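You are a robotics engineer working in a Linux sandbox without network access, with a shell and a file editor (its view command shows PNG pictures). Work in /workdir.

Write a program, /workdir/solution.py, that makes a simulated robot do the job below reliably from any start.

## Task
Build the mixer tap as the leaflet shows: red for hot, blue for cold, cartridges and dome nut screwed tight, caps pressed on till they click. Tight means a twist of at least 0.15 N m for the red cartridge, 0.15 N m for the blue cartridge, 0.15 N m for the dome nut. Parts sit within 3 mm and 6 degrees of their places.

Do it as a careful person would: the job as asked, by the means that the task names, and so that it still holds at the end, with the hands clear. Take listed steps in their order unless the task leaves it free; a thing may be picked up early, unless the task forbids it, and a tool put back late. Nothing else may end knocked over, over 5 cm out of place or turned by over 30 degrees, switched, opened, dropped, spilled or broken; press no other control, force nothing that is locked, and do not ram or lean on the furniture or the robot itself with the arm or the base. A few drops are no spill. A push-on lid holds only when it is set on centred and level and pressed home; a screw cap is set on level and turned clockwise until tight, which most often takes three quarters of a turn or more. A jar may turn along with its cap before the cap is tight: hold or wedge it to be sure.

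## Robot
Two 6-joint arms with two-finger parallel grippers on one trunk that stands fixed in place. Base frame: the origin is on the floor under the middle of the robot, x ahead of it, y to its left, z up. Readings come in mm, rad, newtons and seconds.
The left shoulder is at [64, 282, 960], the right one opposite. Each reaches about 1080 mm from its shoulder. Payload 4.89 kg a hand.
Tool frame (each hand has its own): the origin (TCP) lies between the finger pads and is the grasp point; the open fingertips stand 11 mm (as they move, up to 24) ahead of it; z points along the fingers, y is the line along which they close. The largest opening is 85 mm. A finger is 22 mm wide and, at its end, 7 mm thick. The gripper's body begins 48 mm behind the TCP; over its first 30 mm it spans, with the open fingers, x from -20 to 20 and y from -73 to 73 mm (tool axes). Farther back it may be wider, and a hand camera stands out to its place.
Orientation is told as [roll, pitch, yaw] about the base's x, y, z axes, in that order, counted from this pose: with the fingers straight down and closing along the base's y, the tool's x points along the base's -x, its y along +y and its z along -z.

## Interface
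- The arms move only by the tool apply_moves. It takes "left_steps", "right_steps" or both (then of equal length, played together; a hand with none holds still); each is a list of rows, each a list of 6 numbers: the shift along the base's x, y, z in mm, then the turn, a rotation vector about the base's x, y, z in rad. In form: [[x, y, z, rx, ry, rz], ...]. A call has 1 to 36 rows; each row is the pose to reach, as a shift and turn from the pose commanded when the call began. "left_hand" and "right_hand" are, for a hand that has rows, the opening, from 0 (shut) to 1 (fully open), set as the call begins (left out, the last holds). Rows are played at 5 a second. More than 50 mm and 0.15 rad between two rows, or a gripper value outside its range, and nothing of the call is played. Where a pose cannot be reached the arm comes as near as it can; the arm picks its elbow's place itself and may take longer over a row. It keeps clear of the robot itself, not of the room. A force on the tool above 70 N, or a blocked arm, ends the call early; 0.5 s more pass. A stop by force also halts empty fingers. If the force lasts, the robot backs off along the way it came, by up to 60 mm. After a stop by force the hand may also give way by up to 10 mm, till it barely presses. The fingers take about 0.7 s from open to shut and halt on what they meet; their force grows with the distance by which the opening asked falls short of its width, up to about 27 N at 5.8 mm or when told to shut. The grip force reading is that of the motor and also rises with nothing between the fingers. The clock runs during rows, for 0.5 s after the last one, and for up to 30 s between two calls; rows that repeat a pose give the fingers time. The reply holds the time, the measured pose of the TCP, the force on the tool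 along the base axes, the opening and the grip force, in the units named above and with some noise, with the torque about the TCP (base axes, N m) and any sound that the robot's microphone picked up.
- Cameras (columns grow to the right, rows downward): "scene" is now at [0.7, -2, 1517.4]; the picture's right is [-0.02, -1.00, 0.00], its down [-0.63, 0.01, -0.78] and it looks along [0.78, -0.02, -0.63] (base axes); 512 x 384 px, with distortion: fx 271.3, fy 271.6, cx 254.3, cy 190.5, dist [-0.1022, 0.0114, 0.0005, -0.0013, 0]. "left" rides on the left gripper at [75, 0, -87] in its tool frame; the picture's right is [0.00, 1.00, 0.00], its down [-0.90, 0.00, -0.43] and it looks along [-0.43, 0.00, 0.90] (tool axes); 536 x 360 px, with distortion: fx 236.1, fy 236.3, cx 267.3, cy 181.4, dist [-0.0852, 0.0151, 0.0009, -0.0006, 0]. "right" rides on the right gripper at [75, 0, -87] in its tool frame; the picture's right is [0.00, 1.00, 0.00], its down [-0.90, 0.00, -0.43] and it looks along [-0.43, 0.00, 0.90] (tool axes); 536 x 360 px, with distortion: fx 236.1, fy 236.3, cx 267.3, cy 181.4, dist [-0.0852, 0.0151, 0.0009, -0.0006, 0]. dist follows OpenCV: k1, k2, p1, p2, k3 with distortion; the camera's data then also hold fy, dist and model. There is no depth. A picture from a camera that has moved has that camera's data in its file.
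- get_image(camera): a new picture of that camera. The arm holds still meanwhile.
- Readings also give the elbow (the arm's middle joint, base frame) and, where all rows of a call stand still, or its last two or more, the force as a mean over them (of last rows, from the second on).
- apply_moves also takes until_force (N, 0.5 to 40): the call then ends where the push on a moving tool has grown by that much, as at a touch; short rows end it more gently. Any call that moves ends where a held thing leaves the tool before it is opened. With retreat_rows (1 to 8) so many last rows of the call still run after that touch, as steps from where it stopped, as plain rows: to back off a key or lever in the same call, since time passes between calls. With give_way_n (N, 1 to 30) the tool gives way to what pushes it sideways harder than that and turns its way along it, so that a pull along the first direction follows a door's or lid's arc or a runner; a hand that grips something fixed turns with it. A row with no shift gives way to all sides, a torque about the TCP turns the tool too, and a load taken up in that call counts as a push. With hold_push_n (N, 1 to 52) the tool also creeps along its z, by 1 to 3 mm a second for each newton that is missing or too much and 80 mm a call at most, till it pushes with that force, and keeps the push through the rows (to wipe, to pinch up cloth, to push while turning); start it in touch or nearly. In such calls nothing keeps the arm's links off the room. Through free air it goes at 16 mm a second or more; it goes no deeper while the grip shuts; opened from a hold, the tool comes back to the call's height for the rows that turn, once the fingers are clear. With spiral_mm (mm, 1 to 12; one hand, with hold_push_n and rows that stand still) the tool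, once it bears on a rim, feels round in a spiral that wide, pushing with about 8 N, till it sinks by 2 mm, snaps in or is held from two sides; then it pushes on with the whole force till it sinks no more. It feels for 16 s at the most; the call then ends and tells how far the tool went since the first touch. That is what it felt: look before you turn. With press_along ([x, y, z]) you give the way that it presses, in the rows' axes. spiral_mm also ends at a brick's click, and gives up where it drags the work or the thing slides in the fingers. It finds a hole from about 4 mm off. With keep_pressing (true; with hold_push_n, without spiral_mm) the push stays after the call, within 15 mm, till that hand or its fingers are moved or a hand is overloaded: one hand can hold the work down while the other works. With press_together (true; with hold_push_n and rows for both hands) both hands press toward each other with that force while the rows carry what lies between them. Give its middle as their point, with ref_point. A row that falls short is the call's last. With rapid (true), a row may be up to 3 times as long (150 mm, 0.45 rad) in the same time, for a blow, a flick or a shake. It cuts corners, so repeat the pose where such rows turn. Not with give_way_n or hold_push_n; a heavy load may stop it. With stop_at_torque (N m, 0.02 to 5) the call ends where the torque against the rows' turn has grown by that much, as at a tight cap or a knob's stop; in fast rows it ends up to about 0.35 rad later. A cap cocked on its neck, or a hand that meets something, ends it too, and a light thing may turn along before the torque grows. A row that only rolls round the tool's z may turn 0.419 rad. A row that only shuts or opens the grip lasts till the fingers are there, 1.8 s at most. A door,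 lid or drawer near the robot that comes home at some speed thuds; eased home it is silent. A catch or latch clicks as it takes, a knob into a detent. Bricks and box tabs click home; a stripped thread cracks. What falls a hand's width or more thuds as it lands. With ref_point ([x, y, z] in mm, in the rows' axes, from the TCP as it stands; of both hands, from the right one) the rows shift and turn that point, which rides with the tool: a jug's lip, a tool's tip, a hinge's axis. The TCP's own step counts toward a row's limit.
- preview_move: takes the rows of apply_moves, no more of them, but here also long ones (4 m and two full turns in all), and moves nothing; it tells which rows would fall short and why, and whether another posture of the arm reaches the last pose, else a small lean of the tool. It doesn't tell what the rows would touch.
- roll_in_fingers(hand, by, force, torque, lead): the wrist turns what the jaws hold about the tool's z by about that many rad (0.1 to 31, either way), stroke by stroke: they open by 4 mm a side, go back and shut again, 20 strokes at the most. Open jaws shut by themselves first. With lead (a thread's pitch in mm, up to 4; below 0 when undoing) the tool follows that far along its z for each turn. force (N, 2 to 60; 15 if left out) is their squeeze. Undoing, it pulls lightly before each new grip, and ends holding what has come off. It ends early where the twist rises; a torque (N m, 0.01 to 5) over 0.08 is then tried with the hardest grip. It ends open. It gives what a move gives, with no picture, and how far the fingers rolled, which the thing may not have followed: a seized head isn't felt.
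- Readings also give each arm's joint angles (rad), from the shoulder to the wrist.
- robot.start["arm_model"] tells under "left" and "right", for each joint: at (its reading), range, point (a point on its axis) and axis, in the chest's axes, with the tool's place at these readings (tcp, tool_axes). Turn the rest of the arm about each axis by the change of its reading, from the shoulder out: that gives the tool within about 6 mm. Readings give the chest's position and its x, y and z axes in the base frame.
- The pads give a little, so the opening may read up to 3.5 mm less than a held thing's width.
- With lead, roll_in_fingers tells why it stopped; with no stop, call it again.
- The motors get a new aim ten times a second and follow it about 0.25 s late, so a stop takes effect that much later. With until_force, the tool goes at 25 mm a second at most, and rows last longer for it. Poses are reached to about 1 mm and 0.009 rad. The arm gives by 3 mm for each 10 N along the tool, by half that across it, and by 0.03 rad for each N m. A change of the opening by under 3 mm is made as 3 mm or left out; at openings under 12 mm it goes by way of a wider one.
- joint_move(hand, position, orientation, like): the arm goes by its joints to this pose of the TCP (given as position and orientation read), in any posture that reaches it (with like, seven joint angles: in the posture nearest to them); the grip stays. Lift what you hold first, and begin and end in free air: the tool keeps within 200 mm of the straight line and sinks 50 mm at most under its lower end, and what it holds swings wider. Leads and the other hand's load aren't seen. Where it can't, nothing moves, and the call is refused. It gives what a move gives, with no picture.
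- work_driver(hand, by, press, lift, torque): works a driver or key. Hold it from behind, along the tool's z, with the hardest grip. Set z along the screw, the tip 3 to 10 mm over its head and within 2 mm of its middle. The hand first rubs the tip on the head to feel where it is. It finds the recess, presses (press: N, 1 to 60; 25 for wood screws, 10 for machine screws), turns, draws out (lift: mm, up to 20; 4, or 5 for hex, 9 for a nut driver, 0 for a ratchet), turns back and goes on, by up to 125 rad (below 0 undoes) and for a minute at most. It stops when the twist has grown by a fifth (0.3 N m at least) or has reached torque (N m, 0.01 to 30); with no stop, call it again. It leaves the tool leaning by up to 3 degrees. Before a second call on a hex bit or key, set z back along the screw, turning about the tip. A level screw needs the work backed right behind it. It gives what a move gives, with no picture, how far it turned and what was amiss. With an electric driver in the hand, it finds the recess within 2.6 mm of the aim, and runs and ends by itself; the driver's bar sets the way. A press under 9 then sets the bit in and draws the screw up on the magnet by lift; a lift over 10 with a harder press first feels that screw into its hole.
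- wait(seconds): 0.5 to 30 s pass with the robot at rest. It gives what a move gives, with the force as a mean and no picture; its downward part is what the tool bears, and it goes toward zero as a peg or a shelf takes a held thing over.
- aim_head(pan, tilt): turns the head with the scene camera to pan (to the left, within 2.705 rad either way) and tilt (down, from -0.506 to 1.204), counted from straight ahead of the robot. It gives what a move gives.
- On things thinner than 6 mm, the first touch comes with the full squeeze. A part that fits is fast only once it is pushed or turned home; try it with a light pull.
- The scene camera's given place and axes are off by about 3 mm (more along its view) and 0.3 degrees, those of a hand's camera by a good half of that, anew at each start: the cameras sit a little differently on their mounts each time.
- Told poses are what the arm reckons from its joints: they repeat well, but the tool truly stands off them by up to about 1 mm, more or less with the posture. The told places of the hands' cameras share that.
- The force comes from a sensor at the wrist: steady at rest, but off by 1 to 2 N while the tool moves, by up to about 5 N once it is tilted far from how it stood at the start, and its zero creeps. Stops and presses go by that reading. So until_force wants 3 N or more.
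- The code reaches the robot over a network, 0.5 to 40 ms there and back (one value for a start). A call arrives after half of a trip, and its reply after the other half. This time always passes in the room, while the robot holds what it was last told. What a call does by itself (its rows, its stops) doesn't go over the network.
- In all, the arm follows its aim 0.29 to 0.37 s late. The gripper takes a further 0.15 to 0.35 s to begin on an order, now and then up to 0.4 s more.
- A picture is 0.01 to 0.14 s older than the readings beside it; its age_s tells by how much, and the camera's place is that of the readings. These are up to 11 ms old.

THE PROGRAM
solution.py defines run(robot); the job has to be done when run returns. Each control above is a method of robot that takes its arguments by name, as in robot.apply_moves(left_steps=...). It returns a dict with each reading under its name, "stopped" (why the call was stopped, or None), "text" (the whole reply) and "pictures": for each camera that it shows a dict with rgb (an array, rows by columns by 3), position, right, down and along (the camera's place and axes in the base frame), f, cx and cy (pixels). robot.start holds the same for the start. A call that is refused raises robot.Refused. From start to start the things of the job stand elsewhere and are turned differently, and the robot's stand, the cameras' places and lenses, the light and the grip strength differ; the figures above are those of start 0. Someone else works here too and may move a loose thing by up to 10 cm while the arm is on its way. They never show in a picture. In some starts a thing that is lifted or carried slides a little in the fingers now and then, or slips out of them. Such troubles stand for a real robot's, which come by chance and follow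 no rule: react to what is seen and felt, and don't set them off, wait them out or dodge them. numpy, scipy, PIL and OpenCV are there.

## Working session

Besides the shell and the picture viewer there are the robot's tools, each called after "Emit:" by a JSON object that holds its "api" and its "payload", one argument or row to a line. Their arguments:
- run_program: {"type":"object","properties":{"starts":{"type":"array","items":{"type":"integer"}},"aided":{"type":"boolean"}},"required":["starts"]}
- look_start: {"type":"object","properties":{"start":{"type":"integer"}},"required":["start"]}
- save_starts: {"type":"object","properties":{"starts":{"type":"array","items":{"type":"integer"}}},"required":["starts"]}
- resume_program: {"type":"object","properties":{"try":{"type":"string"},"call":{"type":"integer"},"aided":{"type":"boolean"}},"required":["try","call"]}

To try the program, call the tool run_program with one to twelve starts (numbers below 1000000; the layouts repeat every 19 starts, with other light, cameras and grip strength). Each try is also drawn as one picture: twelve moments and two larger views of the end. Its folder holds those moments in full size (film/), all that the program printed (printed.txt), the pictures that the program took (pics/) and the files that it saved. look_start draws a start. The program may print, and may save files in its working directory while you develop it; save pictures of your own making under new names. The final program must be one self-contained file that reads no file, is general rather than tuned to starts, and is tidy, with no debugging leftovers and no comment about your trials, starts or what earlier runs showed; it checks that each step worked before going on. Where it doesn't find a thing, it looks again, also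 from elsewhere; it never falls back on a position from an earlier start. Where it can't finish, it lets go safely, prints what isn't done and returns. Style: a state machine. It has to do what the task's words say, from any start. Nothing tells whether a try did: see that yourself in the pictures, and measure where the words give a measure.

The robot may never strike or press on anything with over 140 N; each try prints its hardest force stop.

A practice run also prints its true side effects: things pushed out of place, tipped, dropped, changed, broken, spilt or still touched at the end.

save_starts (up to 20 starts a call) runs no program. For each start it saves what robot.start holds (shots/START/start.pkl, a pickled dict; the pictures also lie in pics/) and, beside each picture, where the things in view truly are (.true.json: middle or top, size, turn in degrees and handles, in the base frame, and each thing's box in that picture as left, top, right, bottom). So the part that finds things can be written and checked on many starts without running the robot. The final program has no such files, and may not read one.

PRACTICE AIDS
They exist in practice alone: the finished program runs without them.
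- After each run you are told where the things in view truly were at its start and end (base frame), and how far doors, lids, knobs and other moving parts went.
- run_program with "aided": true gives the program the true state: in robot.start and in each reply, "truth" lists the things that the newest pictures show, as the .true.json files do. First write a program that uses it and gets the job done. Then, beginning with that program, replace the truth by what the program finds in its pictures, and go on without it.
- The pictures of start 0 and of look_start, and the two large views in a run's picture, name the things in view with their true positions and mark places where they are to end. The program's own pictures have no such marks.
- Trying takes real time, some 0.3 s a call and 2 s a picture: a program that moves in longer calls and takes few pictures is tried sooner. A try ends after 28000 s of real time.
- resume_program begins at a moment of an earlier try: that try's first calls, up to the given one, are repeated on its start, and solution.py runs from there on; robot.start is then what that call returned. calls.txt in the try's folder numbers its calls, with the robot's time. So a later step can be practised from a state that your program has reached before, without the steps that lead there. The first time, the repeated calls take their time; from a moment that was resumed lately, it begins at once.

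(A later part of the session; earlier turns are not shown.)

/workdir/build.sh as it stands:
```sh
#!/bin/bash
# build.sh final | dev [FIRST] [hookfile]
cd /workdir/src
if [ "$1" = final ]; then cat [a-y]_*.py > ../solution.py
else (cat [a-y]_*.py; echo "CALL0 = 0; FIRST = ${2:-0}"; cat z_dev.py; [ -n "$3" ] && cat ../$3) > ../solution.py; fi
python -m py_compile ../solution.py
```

```bash
cd /workdir && cat src/f_job.py | head -420
```

```text
# ---------------------------------------------------------------- the job


MOST_SETBACKS = 16
MOST_TRIES = 2
MOST_STROKES = 60
HEIGHT_TOLERANCE = 2.5
HEADING_TOLERANCE = math.radians(2.5)
SNUG_TWIST, TIGHT_TWIST = 0.13, 0.26
CAP_PUSH = 20.0
SWINGS = (0.0, 0.4, -0.4, 0.8, -0.8, 1.3, -1.3)


class State(Enum):
    LOCATE = auto()
    CALIBRATE = auto()
    SURVEY = auto()
    CHOOSE = auto()
    SEARCH = auto()
    SIGHT = auto()
    APPROACH = auto()
    GRIP = auto()
    CARRY = auto()
    LOWER = auto()
    SEAT = auto()
    CLICK = auto()
    START_THREAD = auto()
    SCREW = auto()
    RELEASE = auto()
    CHECK = auto()
    RETAKE = auto()
    SQUARE = auto()
    ALIGN = auto()
    ADVANCE = auto()
    REVIEW = auto()
    FINISH = auto()
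    DROPPED = auto()
    HUNT = auto()
    INSPECT = auto()
    FETCH = auto()
    STAND_UP = auto()
    RECOVER = auto()
    GIVE_UP = auto()
    END = auto()


class Job:
    """The state machine. Each state is the method of its name, which gives the next state."""

    def __init__(self, robot):
        self.robot = robot
        self.arms = [Arm(robot, "left"), Arm(robot, "right")]
        self.body = None
        self.trays = []
        self.loose = []         # the parts that lie about
        self.stands = []        # columns for what the parts rested on at first
        self.done = 0           # steps of the leaflet
        self.begin_step()

    def begin_step(self):
        self.setbacks = 0
        self.blocks = []        # columns for what the fingers have met
        self.tried = []         # where the hand has gone for the part
        self.hunted = []        # the spots at which it has been looked for as a fallen part
        self.leads = []         # where it may lie
        self.mistaken = []      # where it only seemed to lie
        self.fallen = None      # how it lies
        self.grasp = None
        self.hold = None        # where the held part's foot lies in the tool's axes
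        self.turned = 0.0       # the held part's yaw from the tool's
        self.misses = 0         # how often this grip has failed to bring it home
        self.last_seen = None
        self.placed = False     # whether the part may be on the tap
        self.fastened = False   # whether it has clicked or come tight
        self.level = 0.0        # its foot's height on the tap
        self.yaw = 0.0          # its yaw there

    def run(self):
        state = State.LOCATE
        while state is not State.END:
            try:
                state = getattr(self, state.name.lower())()
            except (Trouble, self.robot.Refused, ArithmeticError, ValueError) as trouble:
                remedy = State.DROPPED if isinstance(trouble, Slipped) and self.hold is not None else State.RECOVER
                state = State.END if state is State.GIVE_UP else self.setback(trouble, remedy)

    def setback(self, reason, remedy):
        print(f"Step {self.done + 1}, {self.kind.name}: {reason}")
        self.setbacks += 1
        return remedy if self.setbacks <= MOST_SETBACKS else State.GIVE_UP

    def miss(self, reason):
        """Has a part that missed its place brought again, or put back if the same grip keeps missing."""
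        self.misses += 1
        self.rise()
        return self.setback(reason, State.CARRY if self.misses <= MOST_TRIES else State.RECOVER)

    # -- what is where

    @property
    def step(self):
        return LEAFLET[self.done]

    @property
    def kind(self):
        return self.step.kind

    @property
    def target(self):
        """Where the hand takes the present part's foot."""
        return self.body.point(self.step.place, self.step.seat + self.kind.short)

    @property
    def foot(self):
        """Where the held part's foot is."""
        return self.arm.position + self.arm.axes @ self.hold

    def tap_columns(self, steps):
        parts = [Part(step.kind, self.body.point(step.place, step.seat), self.body.front) for step in LEAFLET[:steps]]
        return self.body.columns() + [column for part in parts for column in part.columns()]

    def room(self, without=None):
        loose = [column for part in self.loose if part is not without for column in part.columns()]
        columns = self.tap_columns(self.done + self.placed) + self.stands + self.blocks + loose
        back = np.mean([slab.at[0] for slab in self.trays or [self.body.plate]]) + LEAFLET_FOOT
        return Room(columns, self.body.plate, self.trays, back)

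    def tap_alone(self):
        return self.room()._replace(columns=self.tap_columns(self.done + self.placed))

    def around_target(self):
        return self.room().only(lambda column: apart(column, self.target) > 5)

    def beside_target(self):
        """What stands to either side of the present place, which leaves out the spout's arm."""
        return self.room().only(lambda column: abs((at_height(column, 0) - self.target) @ heading(self.body.yaw)) > 5)

    @property
    def clear(self):
        """The height above which nothing stands."""
        return max(column[3] for column in self.room().columns) + 12

    def aloft(self, pose):
        hanging = 0.0 if self.hold is None else -(pose.axes @ self.hold)[2]
        return pose.level_with(self.clear + max(hanging, 36.0))

    def riding(self):
        """Points of the fingers and of what they hold, in the tool's axes."""
        points = [finger_points(self.arm.opening)]
        if self.hold is not None:
            axes = Pose(None, 0.0, self.grasp.placing.tilt).axes
            points += [self.hold + (offset * heading(self.turned) + radius * heading(a) + height * UP) @ axes
                       for offset, radius, top in self.kind.columns for a in np.arange(0, 6.2, 0.4)
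                       for height in np.linspace(top - 20 if offset else 0, top, 4)]
        return np.vstack(points)

    def tries(self, point):
        return sum(apart(point, spot) < 10 for spot in self.tried)

    def candidates(self):
        return [part for part in self.loose if part.kind is self.kind and self.tries(part.foot) < MOST_TRIES]

    def spots(self):
        """Where to look for a part: where it was last, at the trays, round the tap and along the worktop."""
        plate = self.body.point(POST, 0, PLATE_MIDDLE)
        row = [plate + (0, across, 0) for across in (0, 150, 300, 450, -150, -300, -450)]
        return [self.last_seen] * (self.last_seen is not None) + [tray.at for tray in self.trays] + row

    def unhunted(self):
        return [spot for spot in self.spots() if all(apart(spot, old) > 40 for old in self.hunted)]

    def hunter(self, views, known=()):
        return (SpoutHunter if self.kind is SPOUT else Hunter)(self.kind, views, self.room(), known)

    def placing_pose(self):
        yaws = placing_yaws(self.kind, self.body, self.turned)
        cost, pose = best_pose(self.arm, self.kind.opening, self.target, self.hold, yaws, self.grasp.placing.tilt,
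                               self.around_target(), self.step.mouth + 8 - self.target[2])
        if cost == math.inf:
            raise Trouble("the hand can't bring it to its place")
        return pose

    def fetching_grasp(self):
        """How to take the fallen part. A spout that only leans can go straight to the tap."""
        arms, fallen, room = self.arms, self.fallen, self.room()
        if self.kind is not SPOUT:
            return plan_righting(arms, self.kind, fallen, room)
        direct = plan_grasp(arms, leaning_spout(fallen), self.body, self.target, room, self.clear)
        return direct if direct.arm is not None and fallen.axis[2] > 0.8 else plan_spout_righting(arms, fallen, room)

    # -- moves

    def use(self, arm):
        for other in self.arms:
            if other is not arm:
                other.park()
        self.arm = arm

    def rise(self):
        above = self.aloft(self.arm.pose)
        if self.arm.position[2] < above.at[2] - 3:
            self.arm.travel(above, stride=20)

    def fly(self, goal, **options):
        """Rises clear of everything and goes to a pose up there."""
        self.rise()
        self.arm.travel(goal, **options)

    def swing(self, axis, hold, last, tilt, lead, **options):
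        """Swings the hand about a part's axis to the yaw last. Gives whether it was stopped and how far it turned."""
        arm = self.arm
        first = arm.unwound(arm.pose)
        path = [holding(at_height(axis, max(axis[2] + lead * (yaw - first), self.step.seat)), hold, yaw, tilt)
                for yaw in np.linspace(first, last, int(abs(last - first) / 0.005) + 2)[1:]]
        stopped = arm.follow(path, **options)
        return stopped, first - arm.unwound(arm.pose)

    def take(self, hold):
        """Notes that the fingers hold the part, so that where it has been looked for no longer counts."""
        self.hold, self.misses, self.tried, self.hunted, self.mistaken = hold, 0, [], [], []

    def note_blocks(self):
        """Notes that the fingertips have met something."""
        opening = self.arm.opening
        tips = np.array([(0, side * (opening / 2 + 3), tip_length(opening)) for side in (-1, 1)])
        self.blocks += [(x, y, 1, z + 3) for x, y, z in self.arm.pose.carries(tips)]

    def check_hold(self):
        if self.arm.opening < self.kind.width - 6:
            raise Slipped("it slipped out of the fingers")

    def let_go(self):
        self.last_seen, self.yaw = self.foot, self.arm.pose.yaw + self.turned
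        self.placed, self.hold = self.grasp.for_tap and apart(self.foot, self.target) < 50, None
        self.arm.set_fingers(self.grasp.part.kind.width + self.kind.slack)

    def free_hand(self):
        """Leaves what the hand holds on the tap, or else where it came from."""
        arm = self.arm
        if self.hold is not None:
            if apart(self.foot, self.target) > 8 or self.foot[2] > self.step.mouth:
                self.fly(self.aloft(self.grasp.pose))
                arm.feel(self.grasp.pose.raised(-3), 3.0, 5)
            self.let_go()
        elif self.body is not None and arm.position[2] < self.clear + 30:
            arm.set_fingers(max(arm.opening, self.kind.opening))

    # -- measurements

    def measure_body(self, near):
        """Measures the body with the working hand, from as near to a pose as it can. Tells whether that worked."""
        tried = []
        for pose in dot_lookouts(self.arm, self.aloft(near), self.body, self.riding(), self.tap_alone(), SWINGS):
            if all(apart(pose.at, other.at) + 100 * abs(pose.yaw - other.yaw) > 60 for other in tried):
                tried.append(pose)
                self.fly(pose)
                view = self.arm.look()
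                pixels = dot_pixels(view, self.body)
                body = None if pixels is None else fit_body(view, pixels, self.body)
                if body is not None:
                    self.body = body
                    return True
                if len(tried) == 5:
                    break
        return False

    def touch(self, pose, opening, force):
        """Comes down with the fingertips towards a pose. Gives how far above it they are stopped."""
        arm = self.arm
        self.fly(self.aloft(pose), opening=opening)
        if not arm.feel(pose.raised(10), 5.0, 5):
            arm.feel(pose.raised(-9 - 0.3 * force), 1.0, force)
        excess = arm.position[2] - pose.at[2]
        self.rise()
        return excess

    def look_down(self, point, swing=0.0):
        """Looks down on a spot with the hand on that side."""
        self.use(max(self.arms, key=lambda arm: arm.sign * point[1]))
        self.fly(overhead(self.arm, point, 200, swing), opening=0)
        return self.arm.look()

    def look_round(self, point):
        """Looks closely at a point from all sides, with the hand on that side."""
        self.use(max(self.arms, key=lambda arm: arm.sign * point[1]))
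        views = []
        for pose in close_lookouts(self.arm, point, self.room()):
            self.fly(pose.level_with(max(pose.at[2], self.clear + 50)), opening=0)
            self.arm.travel(pose, stride=20)
            views.append(self.arm.look())
        return views

    def note_parts(self, view):
        """Brings the list of loose parts up to date with a new picture."""
        finder = Finder(view, self.arm.opening, self.tap_columns(self.done))
        seen = [part for part in finder.parts(self.body)
                if part.kind.stand or all(apart(part.foot, stand) > stand[2] for stand in self.stands)]
        for old in self.loose:
            twin = next((new for new in seen if apart(new.foot, old.foot) < 15), None)
            if twin is None and (not finder.would_show(old) or finder.find_again(old, 3)):
                seen.append(old)
            elif twin is not None and twin.kind is not old.kind:
                outranks = list(LOOKS).index(old.kind) < list(LOOKS).index(twin.kind) and finder.find_again(old, 3)
                if outranks or not finder.would_show(twin):
                    seen[seen.index(twin)] = old
        self.loose = seen

    def spout_heading(self):
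        hub = self.body.point(POST, next(step.seat for step in LEAFLET if step.kind is SPOUT))
        for swing in SWINGS[:5]:
            self.fly(overhead(self.arm, hub + 50 * heading(self.body.front), self.clear + 70, swing), opening=0)
            yaw, score = Finder(self.arm.look(), 0).best_yaw(SPOUT, hub)
            if score > LOOKS[SPOUT].least:
                return hub, yaw
        raise Trouble("the spout's arm can't be seen")

    def handle_error(self, foot):
        """By how much a handle is turned from square with the body; 0 where no hand can look straight down on it."""
        for arm in sorted(self.arms, key=lambda arm: arm is not self.arm):
            pose = plumb_lookout(arm, at_height(foot, self.clear + 130), self.room())
            if pose is not None:
                self.use(arm)
                self.fly(pose, opening=0)
                return wrap(Finder(arm.look(), 0).handle_yaw(foot) - self.body.yaw, 2 * math.pi / HANDLE.faces)
        return 0.0

    # -- states

    def locate(self):
        """Finds the body and the trays with the head's camera."""
        for arm in self.arms:
            arm.park()
        for pan in (0.0, 0.35, -0.35):
            self.robot.aim_head(pan=pan, tilt=0.7)
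            scene = View(self.robot.get_image(camera="scene")["pictures"]["scene"], USUAL_WORKTOP)
            body, self.trays = find_body(scene), find_trays(scene) or self.trays
            if body is not None:
                self.body = body
                break
        if self.body is None:
            return self.setback("the mixer body can't be found", State.GIVE_UP)
        return State.CALIBRATE

    def calibrate(self):
        """Finds how a hand's camera sits, and how high the worktop is for that arm."""
        arm = next((arm for arm in self.arms if not arm.calibrated), None)
        if arm is None:
            return State.CHECK if self.placed else State.SURVEY
        self.use(arm)
        middle = at_height(self.body.dots().mean(0), 165)
        bearing = arm.posture(Pose(middle, 0.0, 0.0))[2]
        shots = []
        for yaw in bearing + np.array([-2.5, -1.25, 0.0, 1.25, 2.5]):
            near = Pose(middle + 40 * heading(yaw), yaw, 0.0)
            pose = next(dot_lookouts(arm, near, self.body, finger_points(0), self.tap_alone(), SWINGS[:3]), None)
            if pose is not None:
                self.fly(pose, opening=0)
                view = arm.look()
                pixels = dot_pixels(view, self.body)
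                if pixels is not None:
                    shots.append((view.picture, pixels))
        if len(shots) < 3:
            raise Trouble("the body's dots can't be seen")
        _, body, worktop, misfit = fit_mount(shots, self.body, arm.worktop, 30.0)
        if misfit > 0.6 + 0.1 * self.setbacks:
            raise Trouble("the pictures of the body don't agree")
        self.body = body
        arm.set_worktop(worktop)
        excess = self.touch(touching_pose(arm, body.point(POST, PLATE_TOP, 80), 0, ANY_YAW, self.room()), 0, 4)
        if abs(excess) > 8:
            raise Trouble("the plate is not felt where it was seen")
        arm.set_worktop(worktop + excess)
        arm.mount, self.body, _, _ = fit_mount(shots, body, arm.worktop, 0.01)
        arm.gains = colour_gains([View(picture, arm.worktop, arm.mount) for picture, _ in shots], self.body)
        arm.calibrated = True
        return State.CALIBRATE

    def survey(self):
        self.trays.sort(key=lambda tray: -self.arm.sign * tray.at[1])
        for index, tray in enumerate(self.trays):
            view = self.look_down(tray.at)
            self.trays[index] = fit_tray(view, tray)
            self.note_parts(view)
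        if not self.stands:
            ranked = sorted(self.loose, key=lambda part: -part.score)
            for kind, count in Counter(step.kind for step in LEAFLET).items():
                for part in [part for part in ranked if part.kind is kind][:count]:
                    self.stands += part.columns(kind.stand)
        return State.CHOOSE

    def choose(self):
        """Picks out a part for this step, rather a clear match in a tray than a doubtful one beside it."""
        grasps = [plan_grasp(self.arms, part, self.body, self.target, self.room(part), self.clear)
                  for part in self.candidates()]
        if not grasps:
            return State.SEARCH
        self.grasp = min(grasps, key=lambda grasp: grasp.cost + 40 * (grasp.part.foot[2] == 0) - 30 * grasp.part.score)
        if self.grasp.arm is None:
            self.blocks, self.last_seen = [], self.grasp.part.foot
            self.tried.append(self.last_seen)
            return self.setback("no hand can take it", State.HUNT)
        self.use(self.grasp.arm)
        return State.SIGHT

    def sight(self):
        """Measures the body with the arm that will bring the part, standing much as it will then."""
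        if not self.measure_body(self.grasp.placing):
            raise Trouble("the body's dots can't be seen")
        return State.APPROACH

    def search(self):
        """Looks for a part that stands upright. If that has led nowhere, it may have fallen over.

        A spout that leans looks upright from above, so it is hunted for at once.
        """
        if (self.setbacks > 2 or self.kind is SPOUT) and self.unhunted():
            return State.HUNT
        for swing in (0.0,) if self.unhunted() else (0.0, 1.5, -1.5):
```

```bash
cd /workdir && cat src/f_job.py | sed -n 420,900p
```

```text
        for swing in (0.0,) if self.unhunted() else (0.0, 1.5, -1.5):
            for spot in self.spots():
                self.note_parts(self.look_down(spot, swing))
                if self.candidates():
                    return State.CHOOSE
        return State.HUNT if self.unhunted() else self.setback("it can't be found", State.GIVE_UP)

    def approach(self):
        """Looks at the part from above and again from just over it."""
        arm, kind, self.last_seen = self.arm, self.kind, self.grasp.part.foot
        self.tried.append(self.last_seen)
        self.fly(self.aloft(self.grasp.pose), opening=kind.opening)
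        self.note_parts(arm.look())
        part = next((part for part in self.loose if part.kind is kind and apart(part.foot, self.last_seen) < 15), None)
        if part is None:
            return self.setback("it is not where it was", State.SEARCH)
        grasp = plan_grasp([arm], part, self.body, self.target, self.room(part), self.clear)
        if grasp.arm is None:
            return self.setback("this hand can't take it", State.CHOOSE)
        self.fly(self.aloft(grasp.pose))
        arm.feel(grasp.pose.raised(kind.height + 12 - kind.grip), 5.0, 6)
        seen = Finder(arm.look(), arm.opening).find_again(part, 12)
        self.loose.remove(part)
        if seen is None:
            return self.setback("it is not there on a closer look", State.SEARCH)
        self.loose.append(seen)
        yaw = grasp.pose.yaw + (wrap(seen.yaw - part.yaw, 2 * math.pi / kind.faces) if kind.faces else 0.0)
        pose = holding(seen.foot, grasp.hold, yaw, grasp.pose.tilt)
        self.grasp = grasp._replace(part=seen, pose=pose)
        arm.travel(pose.level_with(arm.position[2] - 3))
        return State.GRIP

    def grip(self):
        """Goes down round the part, shuts the fingers and lifts it a little."""
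        arm, kind, part, pose = self.arm, self.kind, self.grasp.part, self.grasp.pose
        remedy = State.CHECK if self.placed else State.CHOOSE
        if arm.feel(pose, 4.0, 6) and arm.position[2] > pose.at[2] + 2.5:
            self.note_blocks()
            self.rise()
            return self.setback("the fingers met something on the way down", remedy)
        arm.settle()
        arm.set_fingers(kind.squeeze)
        way = -math.copysign(1, arm.posture(pose)[1])
        for _ in range(2):
            on_corners = kind.faces > 2 and 2 < arm.opening - kind.width < 6
            if on_corners:
                turn = way * 2 * math.pi / kind.faces / 3
                part.yaw, pose = part.yaw + turn, holding(part.foot, self.grasp.hold, pose.yaw + turn, pose.tilt)
                arm.set_fingers(kind.opening)
                arm.travel(pose)
                arm.set_fingers(kind.squeeze)
        if abs(arm.opening + 1 - kind.width) > 3.5:
            arm.set_fingers(kind.opening)
            self.rise()
            return self.setback("the fingers did not get it", remedy)
        self.take((part.foot - arm.position) @ arm.axes * (1, 0, 1))
        self.turned = part.yaw - arm.pose.yaw
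        self.loose = [other for other in self.loose if apart(other.foot, part.foot) > 15]
        on_tap, self.placed = self.placed, False
        if not arm.feel(pose.raised(40 if kind is SPOUT else 12), 4.0, 8):
            return State.CARRY
        self.check_hold()
        if on_tap:
            return State.SEAT
        self.let_go()
        self.tried = [part.foot] * MOST_TRIES
        return self.setback("it can't be lifted", State.SEARCH)

    def carry(self):
        """Takes the part over its place, and sees that the body has stayed where it was."""
        arm = self.arm
        self.rise()
        goal = self.aloft(self.placing_pose())
        start = Pose(arm.position, arm.pose.yaw, goal.tilt)
        sweep = np.linspace(arm.unwound(start), arm.unwound(goal)) + self.turned
        if self.kind is SPOUT and np.cos(sweep).max() > 0.5:
            # Its long arm swings round clear of what stands behind the trays.
            front = (start.at + goal.at) / 2 - (60, 0, 0)
            arm.travel(start, start._replace(at=front), goal._replace(at=front), goal)
        else:
            arm.travel(start, goal)
        if (self.setbacks or not body_in_place(arm.look(), self.body)) and not self.measure_body(goal):
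            raise Trouble("the body's dots can't be seen")
        return State.LOWER

    def lower(self):
        """Brings the part down, slowly over the mouth of its place, until it meets something."""
        arm, pose = self.arm, self.placing_pose()
        near = pose.raised(self.step.mouth - self.target[2] + 10)
        if apart(arm.aim_at, pose.at) > 0.4 or abs(wrap(arm.pose.yaw - pose.yaw)) > 0.02:
            self.fly(self.aloft(pose))
        arm.snapped = False
        if not (arm.position[2] > near.at[2] + 12 and arm.feel(near, 5.0, 5)) and not arm.feel(pose.raised(-7), 1.5, 5):
            return self.miss("it met nothing at its place")
        self.check_hold()
        return State.SEAT

    def seat(self):
        """Helps a part in that is held up. One that has slid in the fingers seems to stay a little high.

        One that keeps jamming part of the way down its post is let go there, so that it can right itself.
        """
        if self.foot[2] > self.target[2] + (0.8 if self.kind.threaded else 1.5):
            self.arm.feel_round()
        leeway = max(min(4 + 8 * self.setbacks, 20), 0.4 * (self.step.mouth - self.target[2]))
        jammed = self.misses == MOST_TRIES and self.foot[2] < self.step.mouth - 8
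        if self.foot[2] > self.target[2] + leeway and not jammed:
            return self.miss("it did not go in")
        return State.START_THREAD if self.kind.threaded else State.CLICK if self.kind in CAPS else State.RELEASE

    def click(self):
        if not self.arm.snapped:
            self.arm.feel(self.arm.pose.raised(-16), 1.0, CAP_PUSH)
        self.fastened = self.arm.snapped
        return State.RELEASE

    def start_thread(self):
        """Gives the part its first turn with the grip that brought it."""
        arm, tilt, foot = self.arm, self.grasp.pose.tilt, at_height(self.target, self.foot[2])
        self.hold = (foot - arm.position) @ arm.axes * (1, 0, 1)
        last = stroke_end(arm, self.kind, foot, self.hold, arm.unwound(arm.pose), tilt, self.around_target(), -1)
        _, turn = self.swing(foot, self.hold, last, tilt, THREAD_LEAD, turn=0.1, stop_at_torque=SNUG_TWIST)
        self.level = max(min(foot[2], self.target[2]) - THREAD_LEAD * turn, self.step.seat)
        self.let_go()
        return State.SCREW

    def screw(self):
        """Turns the part stroke by stroke, quickly until it is snug and then slowly until it is tight."""
        kind = self.kind
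        strokes = plan_strokes(self.arms, self.arm, kind, self.target, self.around_target())
        if strokes.arm is None:
            raise Trouble("no hand can turn it")
        arm, tilt, hold = strokes.arm, strokes.tilt, nominal_hold(kind, strokes.tilt)
        around = apart(arm.position + arm.axes @ hold, self.target) < 5 and arm.position[2] < self.clear + 20
        if not around or abs(tilt - arm.pose.tilt) > 0.02:
            self.rise()
            self.use(arm)
            yaw = (strokes.first + strokes.last) / 2
            self.measure_body(holding(self.target, hold, yaw, tilt))
            entry = holding(at_height(self.target, self.level), hold, yaw, tilt)
            self.fly(self.aloft(entry), opening=kind.opening)
            if arm.feel(entry, 4.0, 6):
                raise Trouble("the fingers met something on the way down")
        to_go, stops = (self.level - self.step.seat) / THREAD_LEAD + 4 * math.pi, 0
        for _ in range(MOST_STROKES):
            foot = at_height(self.target, self.level)
            first = min(strokes.first, strokes.last + 3.0) if stops else strokes.first
            first -= (first - self.yaw - math.pi / 2) % (math.pi / 3) if kind.faces else 0.0
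            self.swing(foot, hold, first, tilt, 0.0)
            arm.settle()
            arm.set_fingers(0)
            if not -3 < arm.opening - kind.width < (4.5 if kind.faces else 2.5):
                arm.set_fingers(kind.opening)
                self.placed = False
                return self.setback("it does not stand in its thread", State.HUNT)
            last = max(strokes.last, first - 1.0) if stops else strokes.last
            pace, twist = (0.03, TIGHT_TWIST) if stops else (0.1, SNUG_TWIST)
            stopped, turn = self.swing(foot, hold, last, tilt, THREAD_LEAD, turn=pace, stop_at_torque=twist)
            loaded = arm.twist_about(foot)
            arm.set_fingers(kind.opening)
            self.level, self.yaw = max(self.level - THREAD_LEAD * turn, self.step.seat), arm.pose.yaw - math.pi / 2
            to_go, stops = to_go - turn, stops + 1 if stopped else 0
            self.fastened = stops > 2 or (stops == 2 and abs(loaded - arm.twist_about(foot)) > 0.19)
            if self.fastened or to_go < 0:
                break
        self.rise()
        return State.CHECK

    def release(self):
        self.let_go()
        self.rise()
        return State.CHECK

    def check(self):
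        """Feels for the part's top. A cap that has not clicked is pressed home with the same move."""
        step, kind, (opening, top) = self.step, self.kind, self.kind.gauge
        self.measure_body(self.arm.pose._replace(at=self.target))
        seat = self.body.point(step.place, step.seat)
        pose = touching_pose(self.arm, seat + top * UP, opening, ANY_YAW, self.around_target())
        excess = self.touch(pose, opening, 1.4 * CAP_PUSH if kind in CAPS and not self.fastened else 4)
        self.level = step.mouth if kind is SEAL else step.seat + excess
        if excess < -HEIGHT_TOLERANCE or (kind is SEAL and not Finder(self.arm.look(), opening).sees_seal(seat)):
            self.placed = self.fastened = False
            return self.setback("it is not on the tap", State.HUNT)
        if kind.threaded and excess < kind.short - 1 and not (self.fastened and excess < HEIGHT_TOLERANCE):
            return self.setback("it is not tight yet", State.SCREW)
        if excess > HEIGHT_TOLERANCE and self.tries(self.target) >= MOST_TRIES and not kind.threaded:
            self.placed = self.fastened = False
            return self.setback("it hangs askew on the tap", State.HUNT)
        if excess > HEIGHT_TOLERANCE:
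            return self.setback(f"it stands {excess:.0f} mm too high", State.RETAKE)
        return State.ALIGN if kind in (SPOUT, NUT) else State.SQUARE if kind is HANDLE else State.ADVANCE

    def retake(self):
        """Comes over a part that has not gone down on the tap, to set it on anew."""
        part, self.fastened = Part(self.kind, at_height(self.target, self.level), self.yaw), False
        grasp = plan_grasp([self.arm], part, self.body, self.target, self.beside_target(), self.clear)
        if grasp.arm is None:
            raise Trouble("the hand can't take it off again")
        self.grasp = grasp
        self.tried.append(self.target)
        self.fly(self.aloft(grasp.pose), opening=self.kind.opening)
        return State.GRIP

    def square(self):
        """Sees that a handle stands square to the body, and else has it set on anew."""
        error = self.handle_error(self.target)
        self.yaw = self.body.yaw + error
        if abs(error) < HEADING_TOLERANCE * min(1.5 + 0.05 * self.setbacks, 2.0):
            return State.ADVANCE
        return self.setback(f"it stood {math.degrees(error):.0f} degrees askew", State.RETAKE)

    def align(self):
        """Sees that the spout points out over the plate's front, and else leads it there between the fingers."""
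        hub, yaw = self.spout_heading()
        error = wrap(yaw - self.body.front)
        if abs(error) < HEADING_TOLERANCE:
            return State.ADVANCE
        arm, opening, turn = self.arm, 2 * TUBE_RADIUS + 16, -np.clip(error, -0.5, 0.5)
        spot = hub + 55 * (heading(yaw) + TUBE_SLOPE * UP) - TUBE_RADIUS * UP
        pose = touching_pose(arm, spot, opening, (yaw, yaw + math.pi), self.beside_target())
        self.fly(self.aloft(pose), opening=opening)
        if not arm.feel(pose, 4.0, 6):
            arm.feel(holding(hub, (hub - pose.at) @ pose.axes, pose.yaw + turn, pose.tilt), 2.0, 8)
            arm.set_fingers(2 * TUBE_RADIUS)
            arm.set_fingers(opening)
        self.rise()
        return self.setback(f"the spout pointed {math.degrees(error):.0f} degrees off", State.ALIGN)

    def advance(self):
        if self.step is LEAFLET[-1]:
            return State.REVIEW
        self.done += 1
        self.begin_step()
        return State.CHOOSE

    def review(self):
        """Sees that the handles still stand square, and turns one back that a falling part has knocked round."""
        for foot in (self.body.point(step.place, step.seat) for step in LEAFLET if step.kind is HANDLE):
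            error = self.handle_error(foot)
            if abs(error) > 2 * HEADING_TOLERANCE:
                arm, handle = self.arm, Part(HANDLE, foot, self.body.yaw + error)
                around = self.room().only(lambda column: apart(column, foot) > 5)
                grasp = plan_grasp([arm], handle, self.body, foot, around, self.clear)
                if grasp.arm is None:
                    raise Trouble("the hand can't reach a handle that is turned")
                self.fly(self.aloft(grasp.pose), opening=HANDLE.opening)
                if not arm.feel(grasp.pose, 4.0, 6):
                    arm.set_fingers(HANDLE.squeeze)
                    square = holding(foot, grasp.hold, grasp.pose.yaw - error, grasp.pose.tilt)
                    arm.go(square, turn=0.03, stop_at_torque=SNUG_TWIST)
                    arm.set_fingers(HANDLE.opening)
                return self.setback(f"a handle had turned by {math.degrees(error):.0f} degrees", State.REVIEW)
        return State.FINISH

    def finish(self):
        for arm in self.arms:
            arm.park()
        print("The tap is built.")
        return State.END

    def dropped(self):
        """A part that has left the fingers may have gone onto the tap or back onto its stand, or lie anywhere near."""
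        self.let_go()
        over_stand = self.kind.stand and apart(self.last_seen, self.grasp.part.foot) < 10
        return State.CHECK if self.placed else State.SEARCH if over_stand else State.HUNT

    def hunt(self):
        """Looks over the next spot from three sides for the part in any attitude: in the open, and on other things."""
        spot = next(iter(self.unhunted()), None)
        if spot is None:
            return State.SEARCH
        self.hunted.append(spot)
        self.loose = [part for part in self.loose if not self.tries(part.foot)]
        views = [self.look_down(spot, swing) for swing in (-2.0, 0.01, 2.0)]
        leads = self.hunter(views, self.room().columns).matches(spot)[:3] + self.hunter(views).matches(spot)[:2]
        self.leads = [lead.middle for lead in leads]
        return State.INSPECT

    def inspect(self):
        """Follows up the next lead. A part that stands free in a tray is taken as usual; any other is fetched."""
        self.leads = [lead for lead in self.leads
                      if self.tries(lead) < 2 * MOST_TRIES and all(math.dist(lead, old) > 8 for old in self.mistaken)]
        if not self.leads:
            return State.HUNT
        kind, shape, lead = self.kind, SHAPES[self.kind], self.leads.pop(0)
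        views = self.look_round(lead)
        self.fallen = self.hunter(views).fit(lead) if views else Fallen(0.0, lead, UP)
        score, middle, axis, _ = self.fallen
        if score < shape.least:
            self.mistaken.append(lead)
            return State.INSPECT
        self.last_seen = foot = at_height(middle, TRAY_FLOOR)
        upright = kind is not SPOUT and (abs(axis[2]) if kind in (SEAL, RING) else axis[2]) > 0.94
        in_tray = self.room().ground(foot[None], kind.width / 2)[0] == TRAY_FLOOR
        if upright and in_tray and abs(middle[2] - shape.middle - TRAY_FLOOR) < 3 and not self.tries(foot):
            self.loose.append(Part(kind, foot, score=score))
            return State.CHOOSE
        return self.setback("it is found out of its place", State.FETCH)

    def fetch(self):
        """Takes a fallen part between the fingers."""
        self.grasp = self.fetching_grasp()
        self.tried.append(self.last_seen)
        if self.grasp.arm is None:
            self.blocks = []
            return self.setback("no hand can take it as it lies", State.INSPECT)
        arm, pose, kind = self.grasp.arm, self.grasp.pose, self.grasp.part.kind
        self.use(arm)
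        self.fly(self.aloft(pose.backed(16)), opening=kind.opening)
        stopped = arm.feel(pose.backed(16), 5.0, 5)
        if self.grasp.for_tap and not stopped:
            return State.GRIP
        if (stopped or arm.feel(pose, 1.5, 4)) and arm.position[2] > pose.at[2] + 3.5:
            self.note_blocks()
        else:
            arm.set_fingers(kind.squeeze)
            if -5 < arm.opening - kind.width < 6:
                self.take(self.grasp.hold)
                return State.STAND_UP
            arm.set_fingers(kind.opening)
        self.hunted = []
        return self.setback("the fingers did not get it as it lies", State.HUNT)

    def stand_up(self):
        """Lifts the fallen part, turns it upright and sets it down in a tray."""
        arm, pose, height = self.arm, self.grasp.placing, self.clear + 36 + self.kind.height
        if arm.feel(arm.pose.raised(20), 4.0, 10):
            self.let_go()
            self.mistaken.append(self.fallen.middle)
            return self.setback("it can't be lifted", State.HUNT)
        start, goal = arm.pose.level_with(height), pose.level_with(height)
        arm.travel(start, stride=20)
        arm.travel(start.plumb(), goal.plumb(), goal)
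        if not arm.feel(pose.raised(15), 5.0, 5):
            arm.feel(pose, 1.5, 4)
        self.leads = [self.foot]
        self.let_go()
        arm.feel(pose.backed(35), 4.0, 6)
        return State.INSPECT

    def recover(self):
        self.free_hand()
        return State.LOCATE

    def give_up(self):
        print("Not done:", ", ".join(step.kind.name for step in LEAFLET[self.done:]))
        self.free_hand()
        for arm in self.arms:
            arm.park()
        return State.END


def run(robot):
    Job(robot).run()
```

```bash
cd /workdir && ./build.sh final && awk 'length>120' solution.py | wc -l && python -m pyflakes solution.py 2>/dev/null; cp solution.py final_v4.py; ls runs/048_start149/pics | tail -12; cat mos.py | head -30
```

```text
0
502_right.json
502_right.png
509_right.json
509_right.png
566_right.json
566_right.png
572_right.json
572_right.png
574_right.json
574_right.png
576_right.json
576_right.png
import sys
from PIL import Image, ImageDraw
def mos(files,out,cols=2,scale=1.0,rot=True,crop=None):
    ims=[]
    for f in files:
        im=Image.open(f).convert('RGB')
        if crop: im=im.crop(crop)
        if rot and 'scene' not in f: im=im.rotate(180)
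        im=im.resize((int(im.width*scale),int(im.height*scale)),Image.LANCZOS)
        ImageDraw.Draw(im).text((3,3),f.split('/')[-1],fill=(255,255,0))
        ims.append(im)
    w=max(i.width for i in ims);h=max(i.height for i in ims)
    W=Image.new('RGB',(w*cols,h*((len(ims)+cols-1)//cols)))
    for k,i in enumerate(ims): W.paste(i,((k%cols)*w,(k//cols)*h))
    W.save(out)
if __name__=='__main__':
    mos(sys.argv[4:],sys.argv[1],int(sys.argv[2]),float(sys.argv[3]))
```

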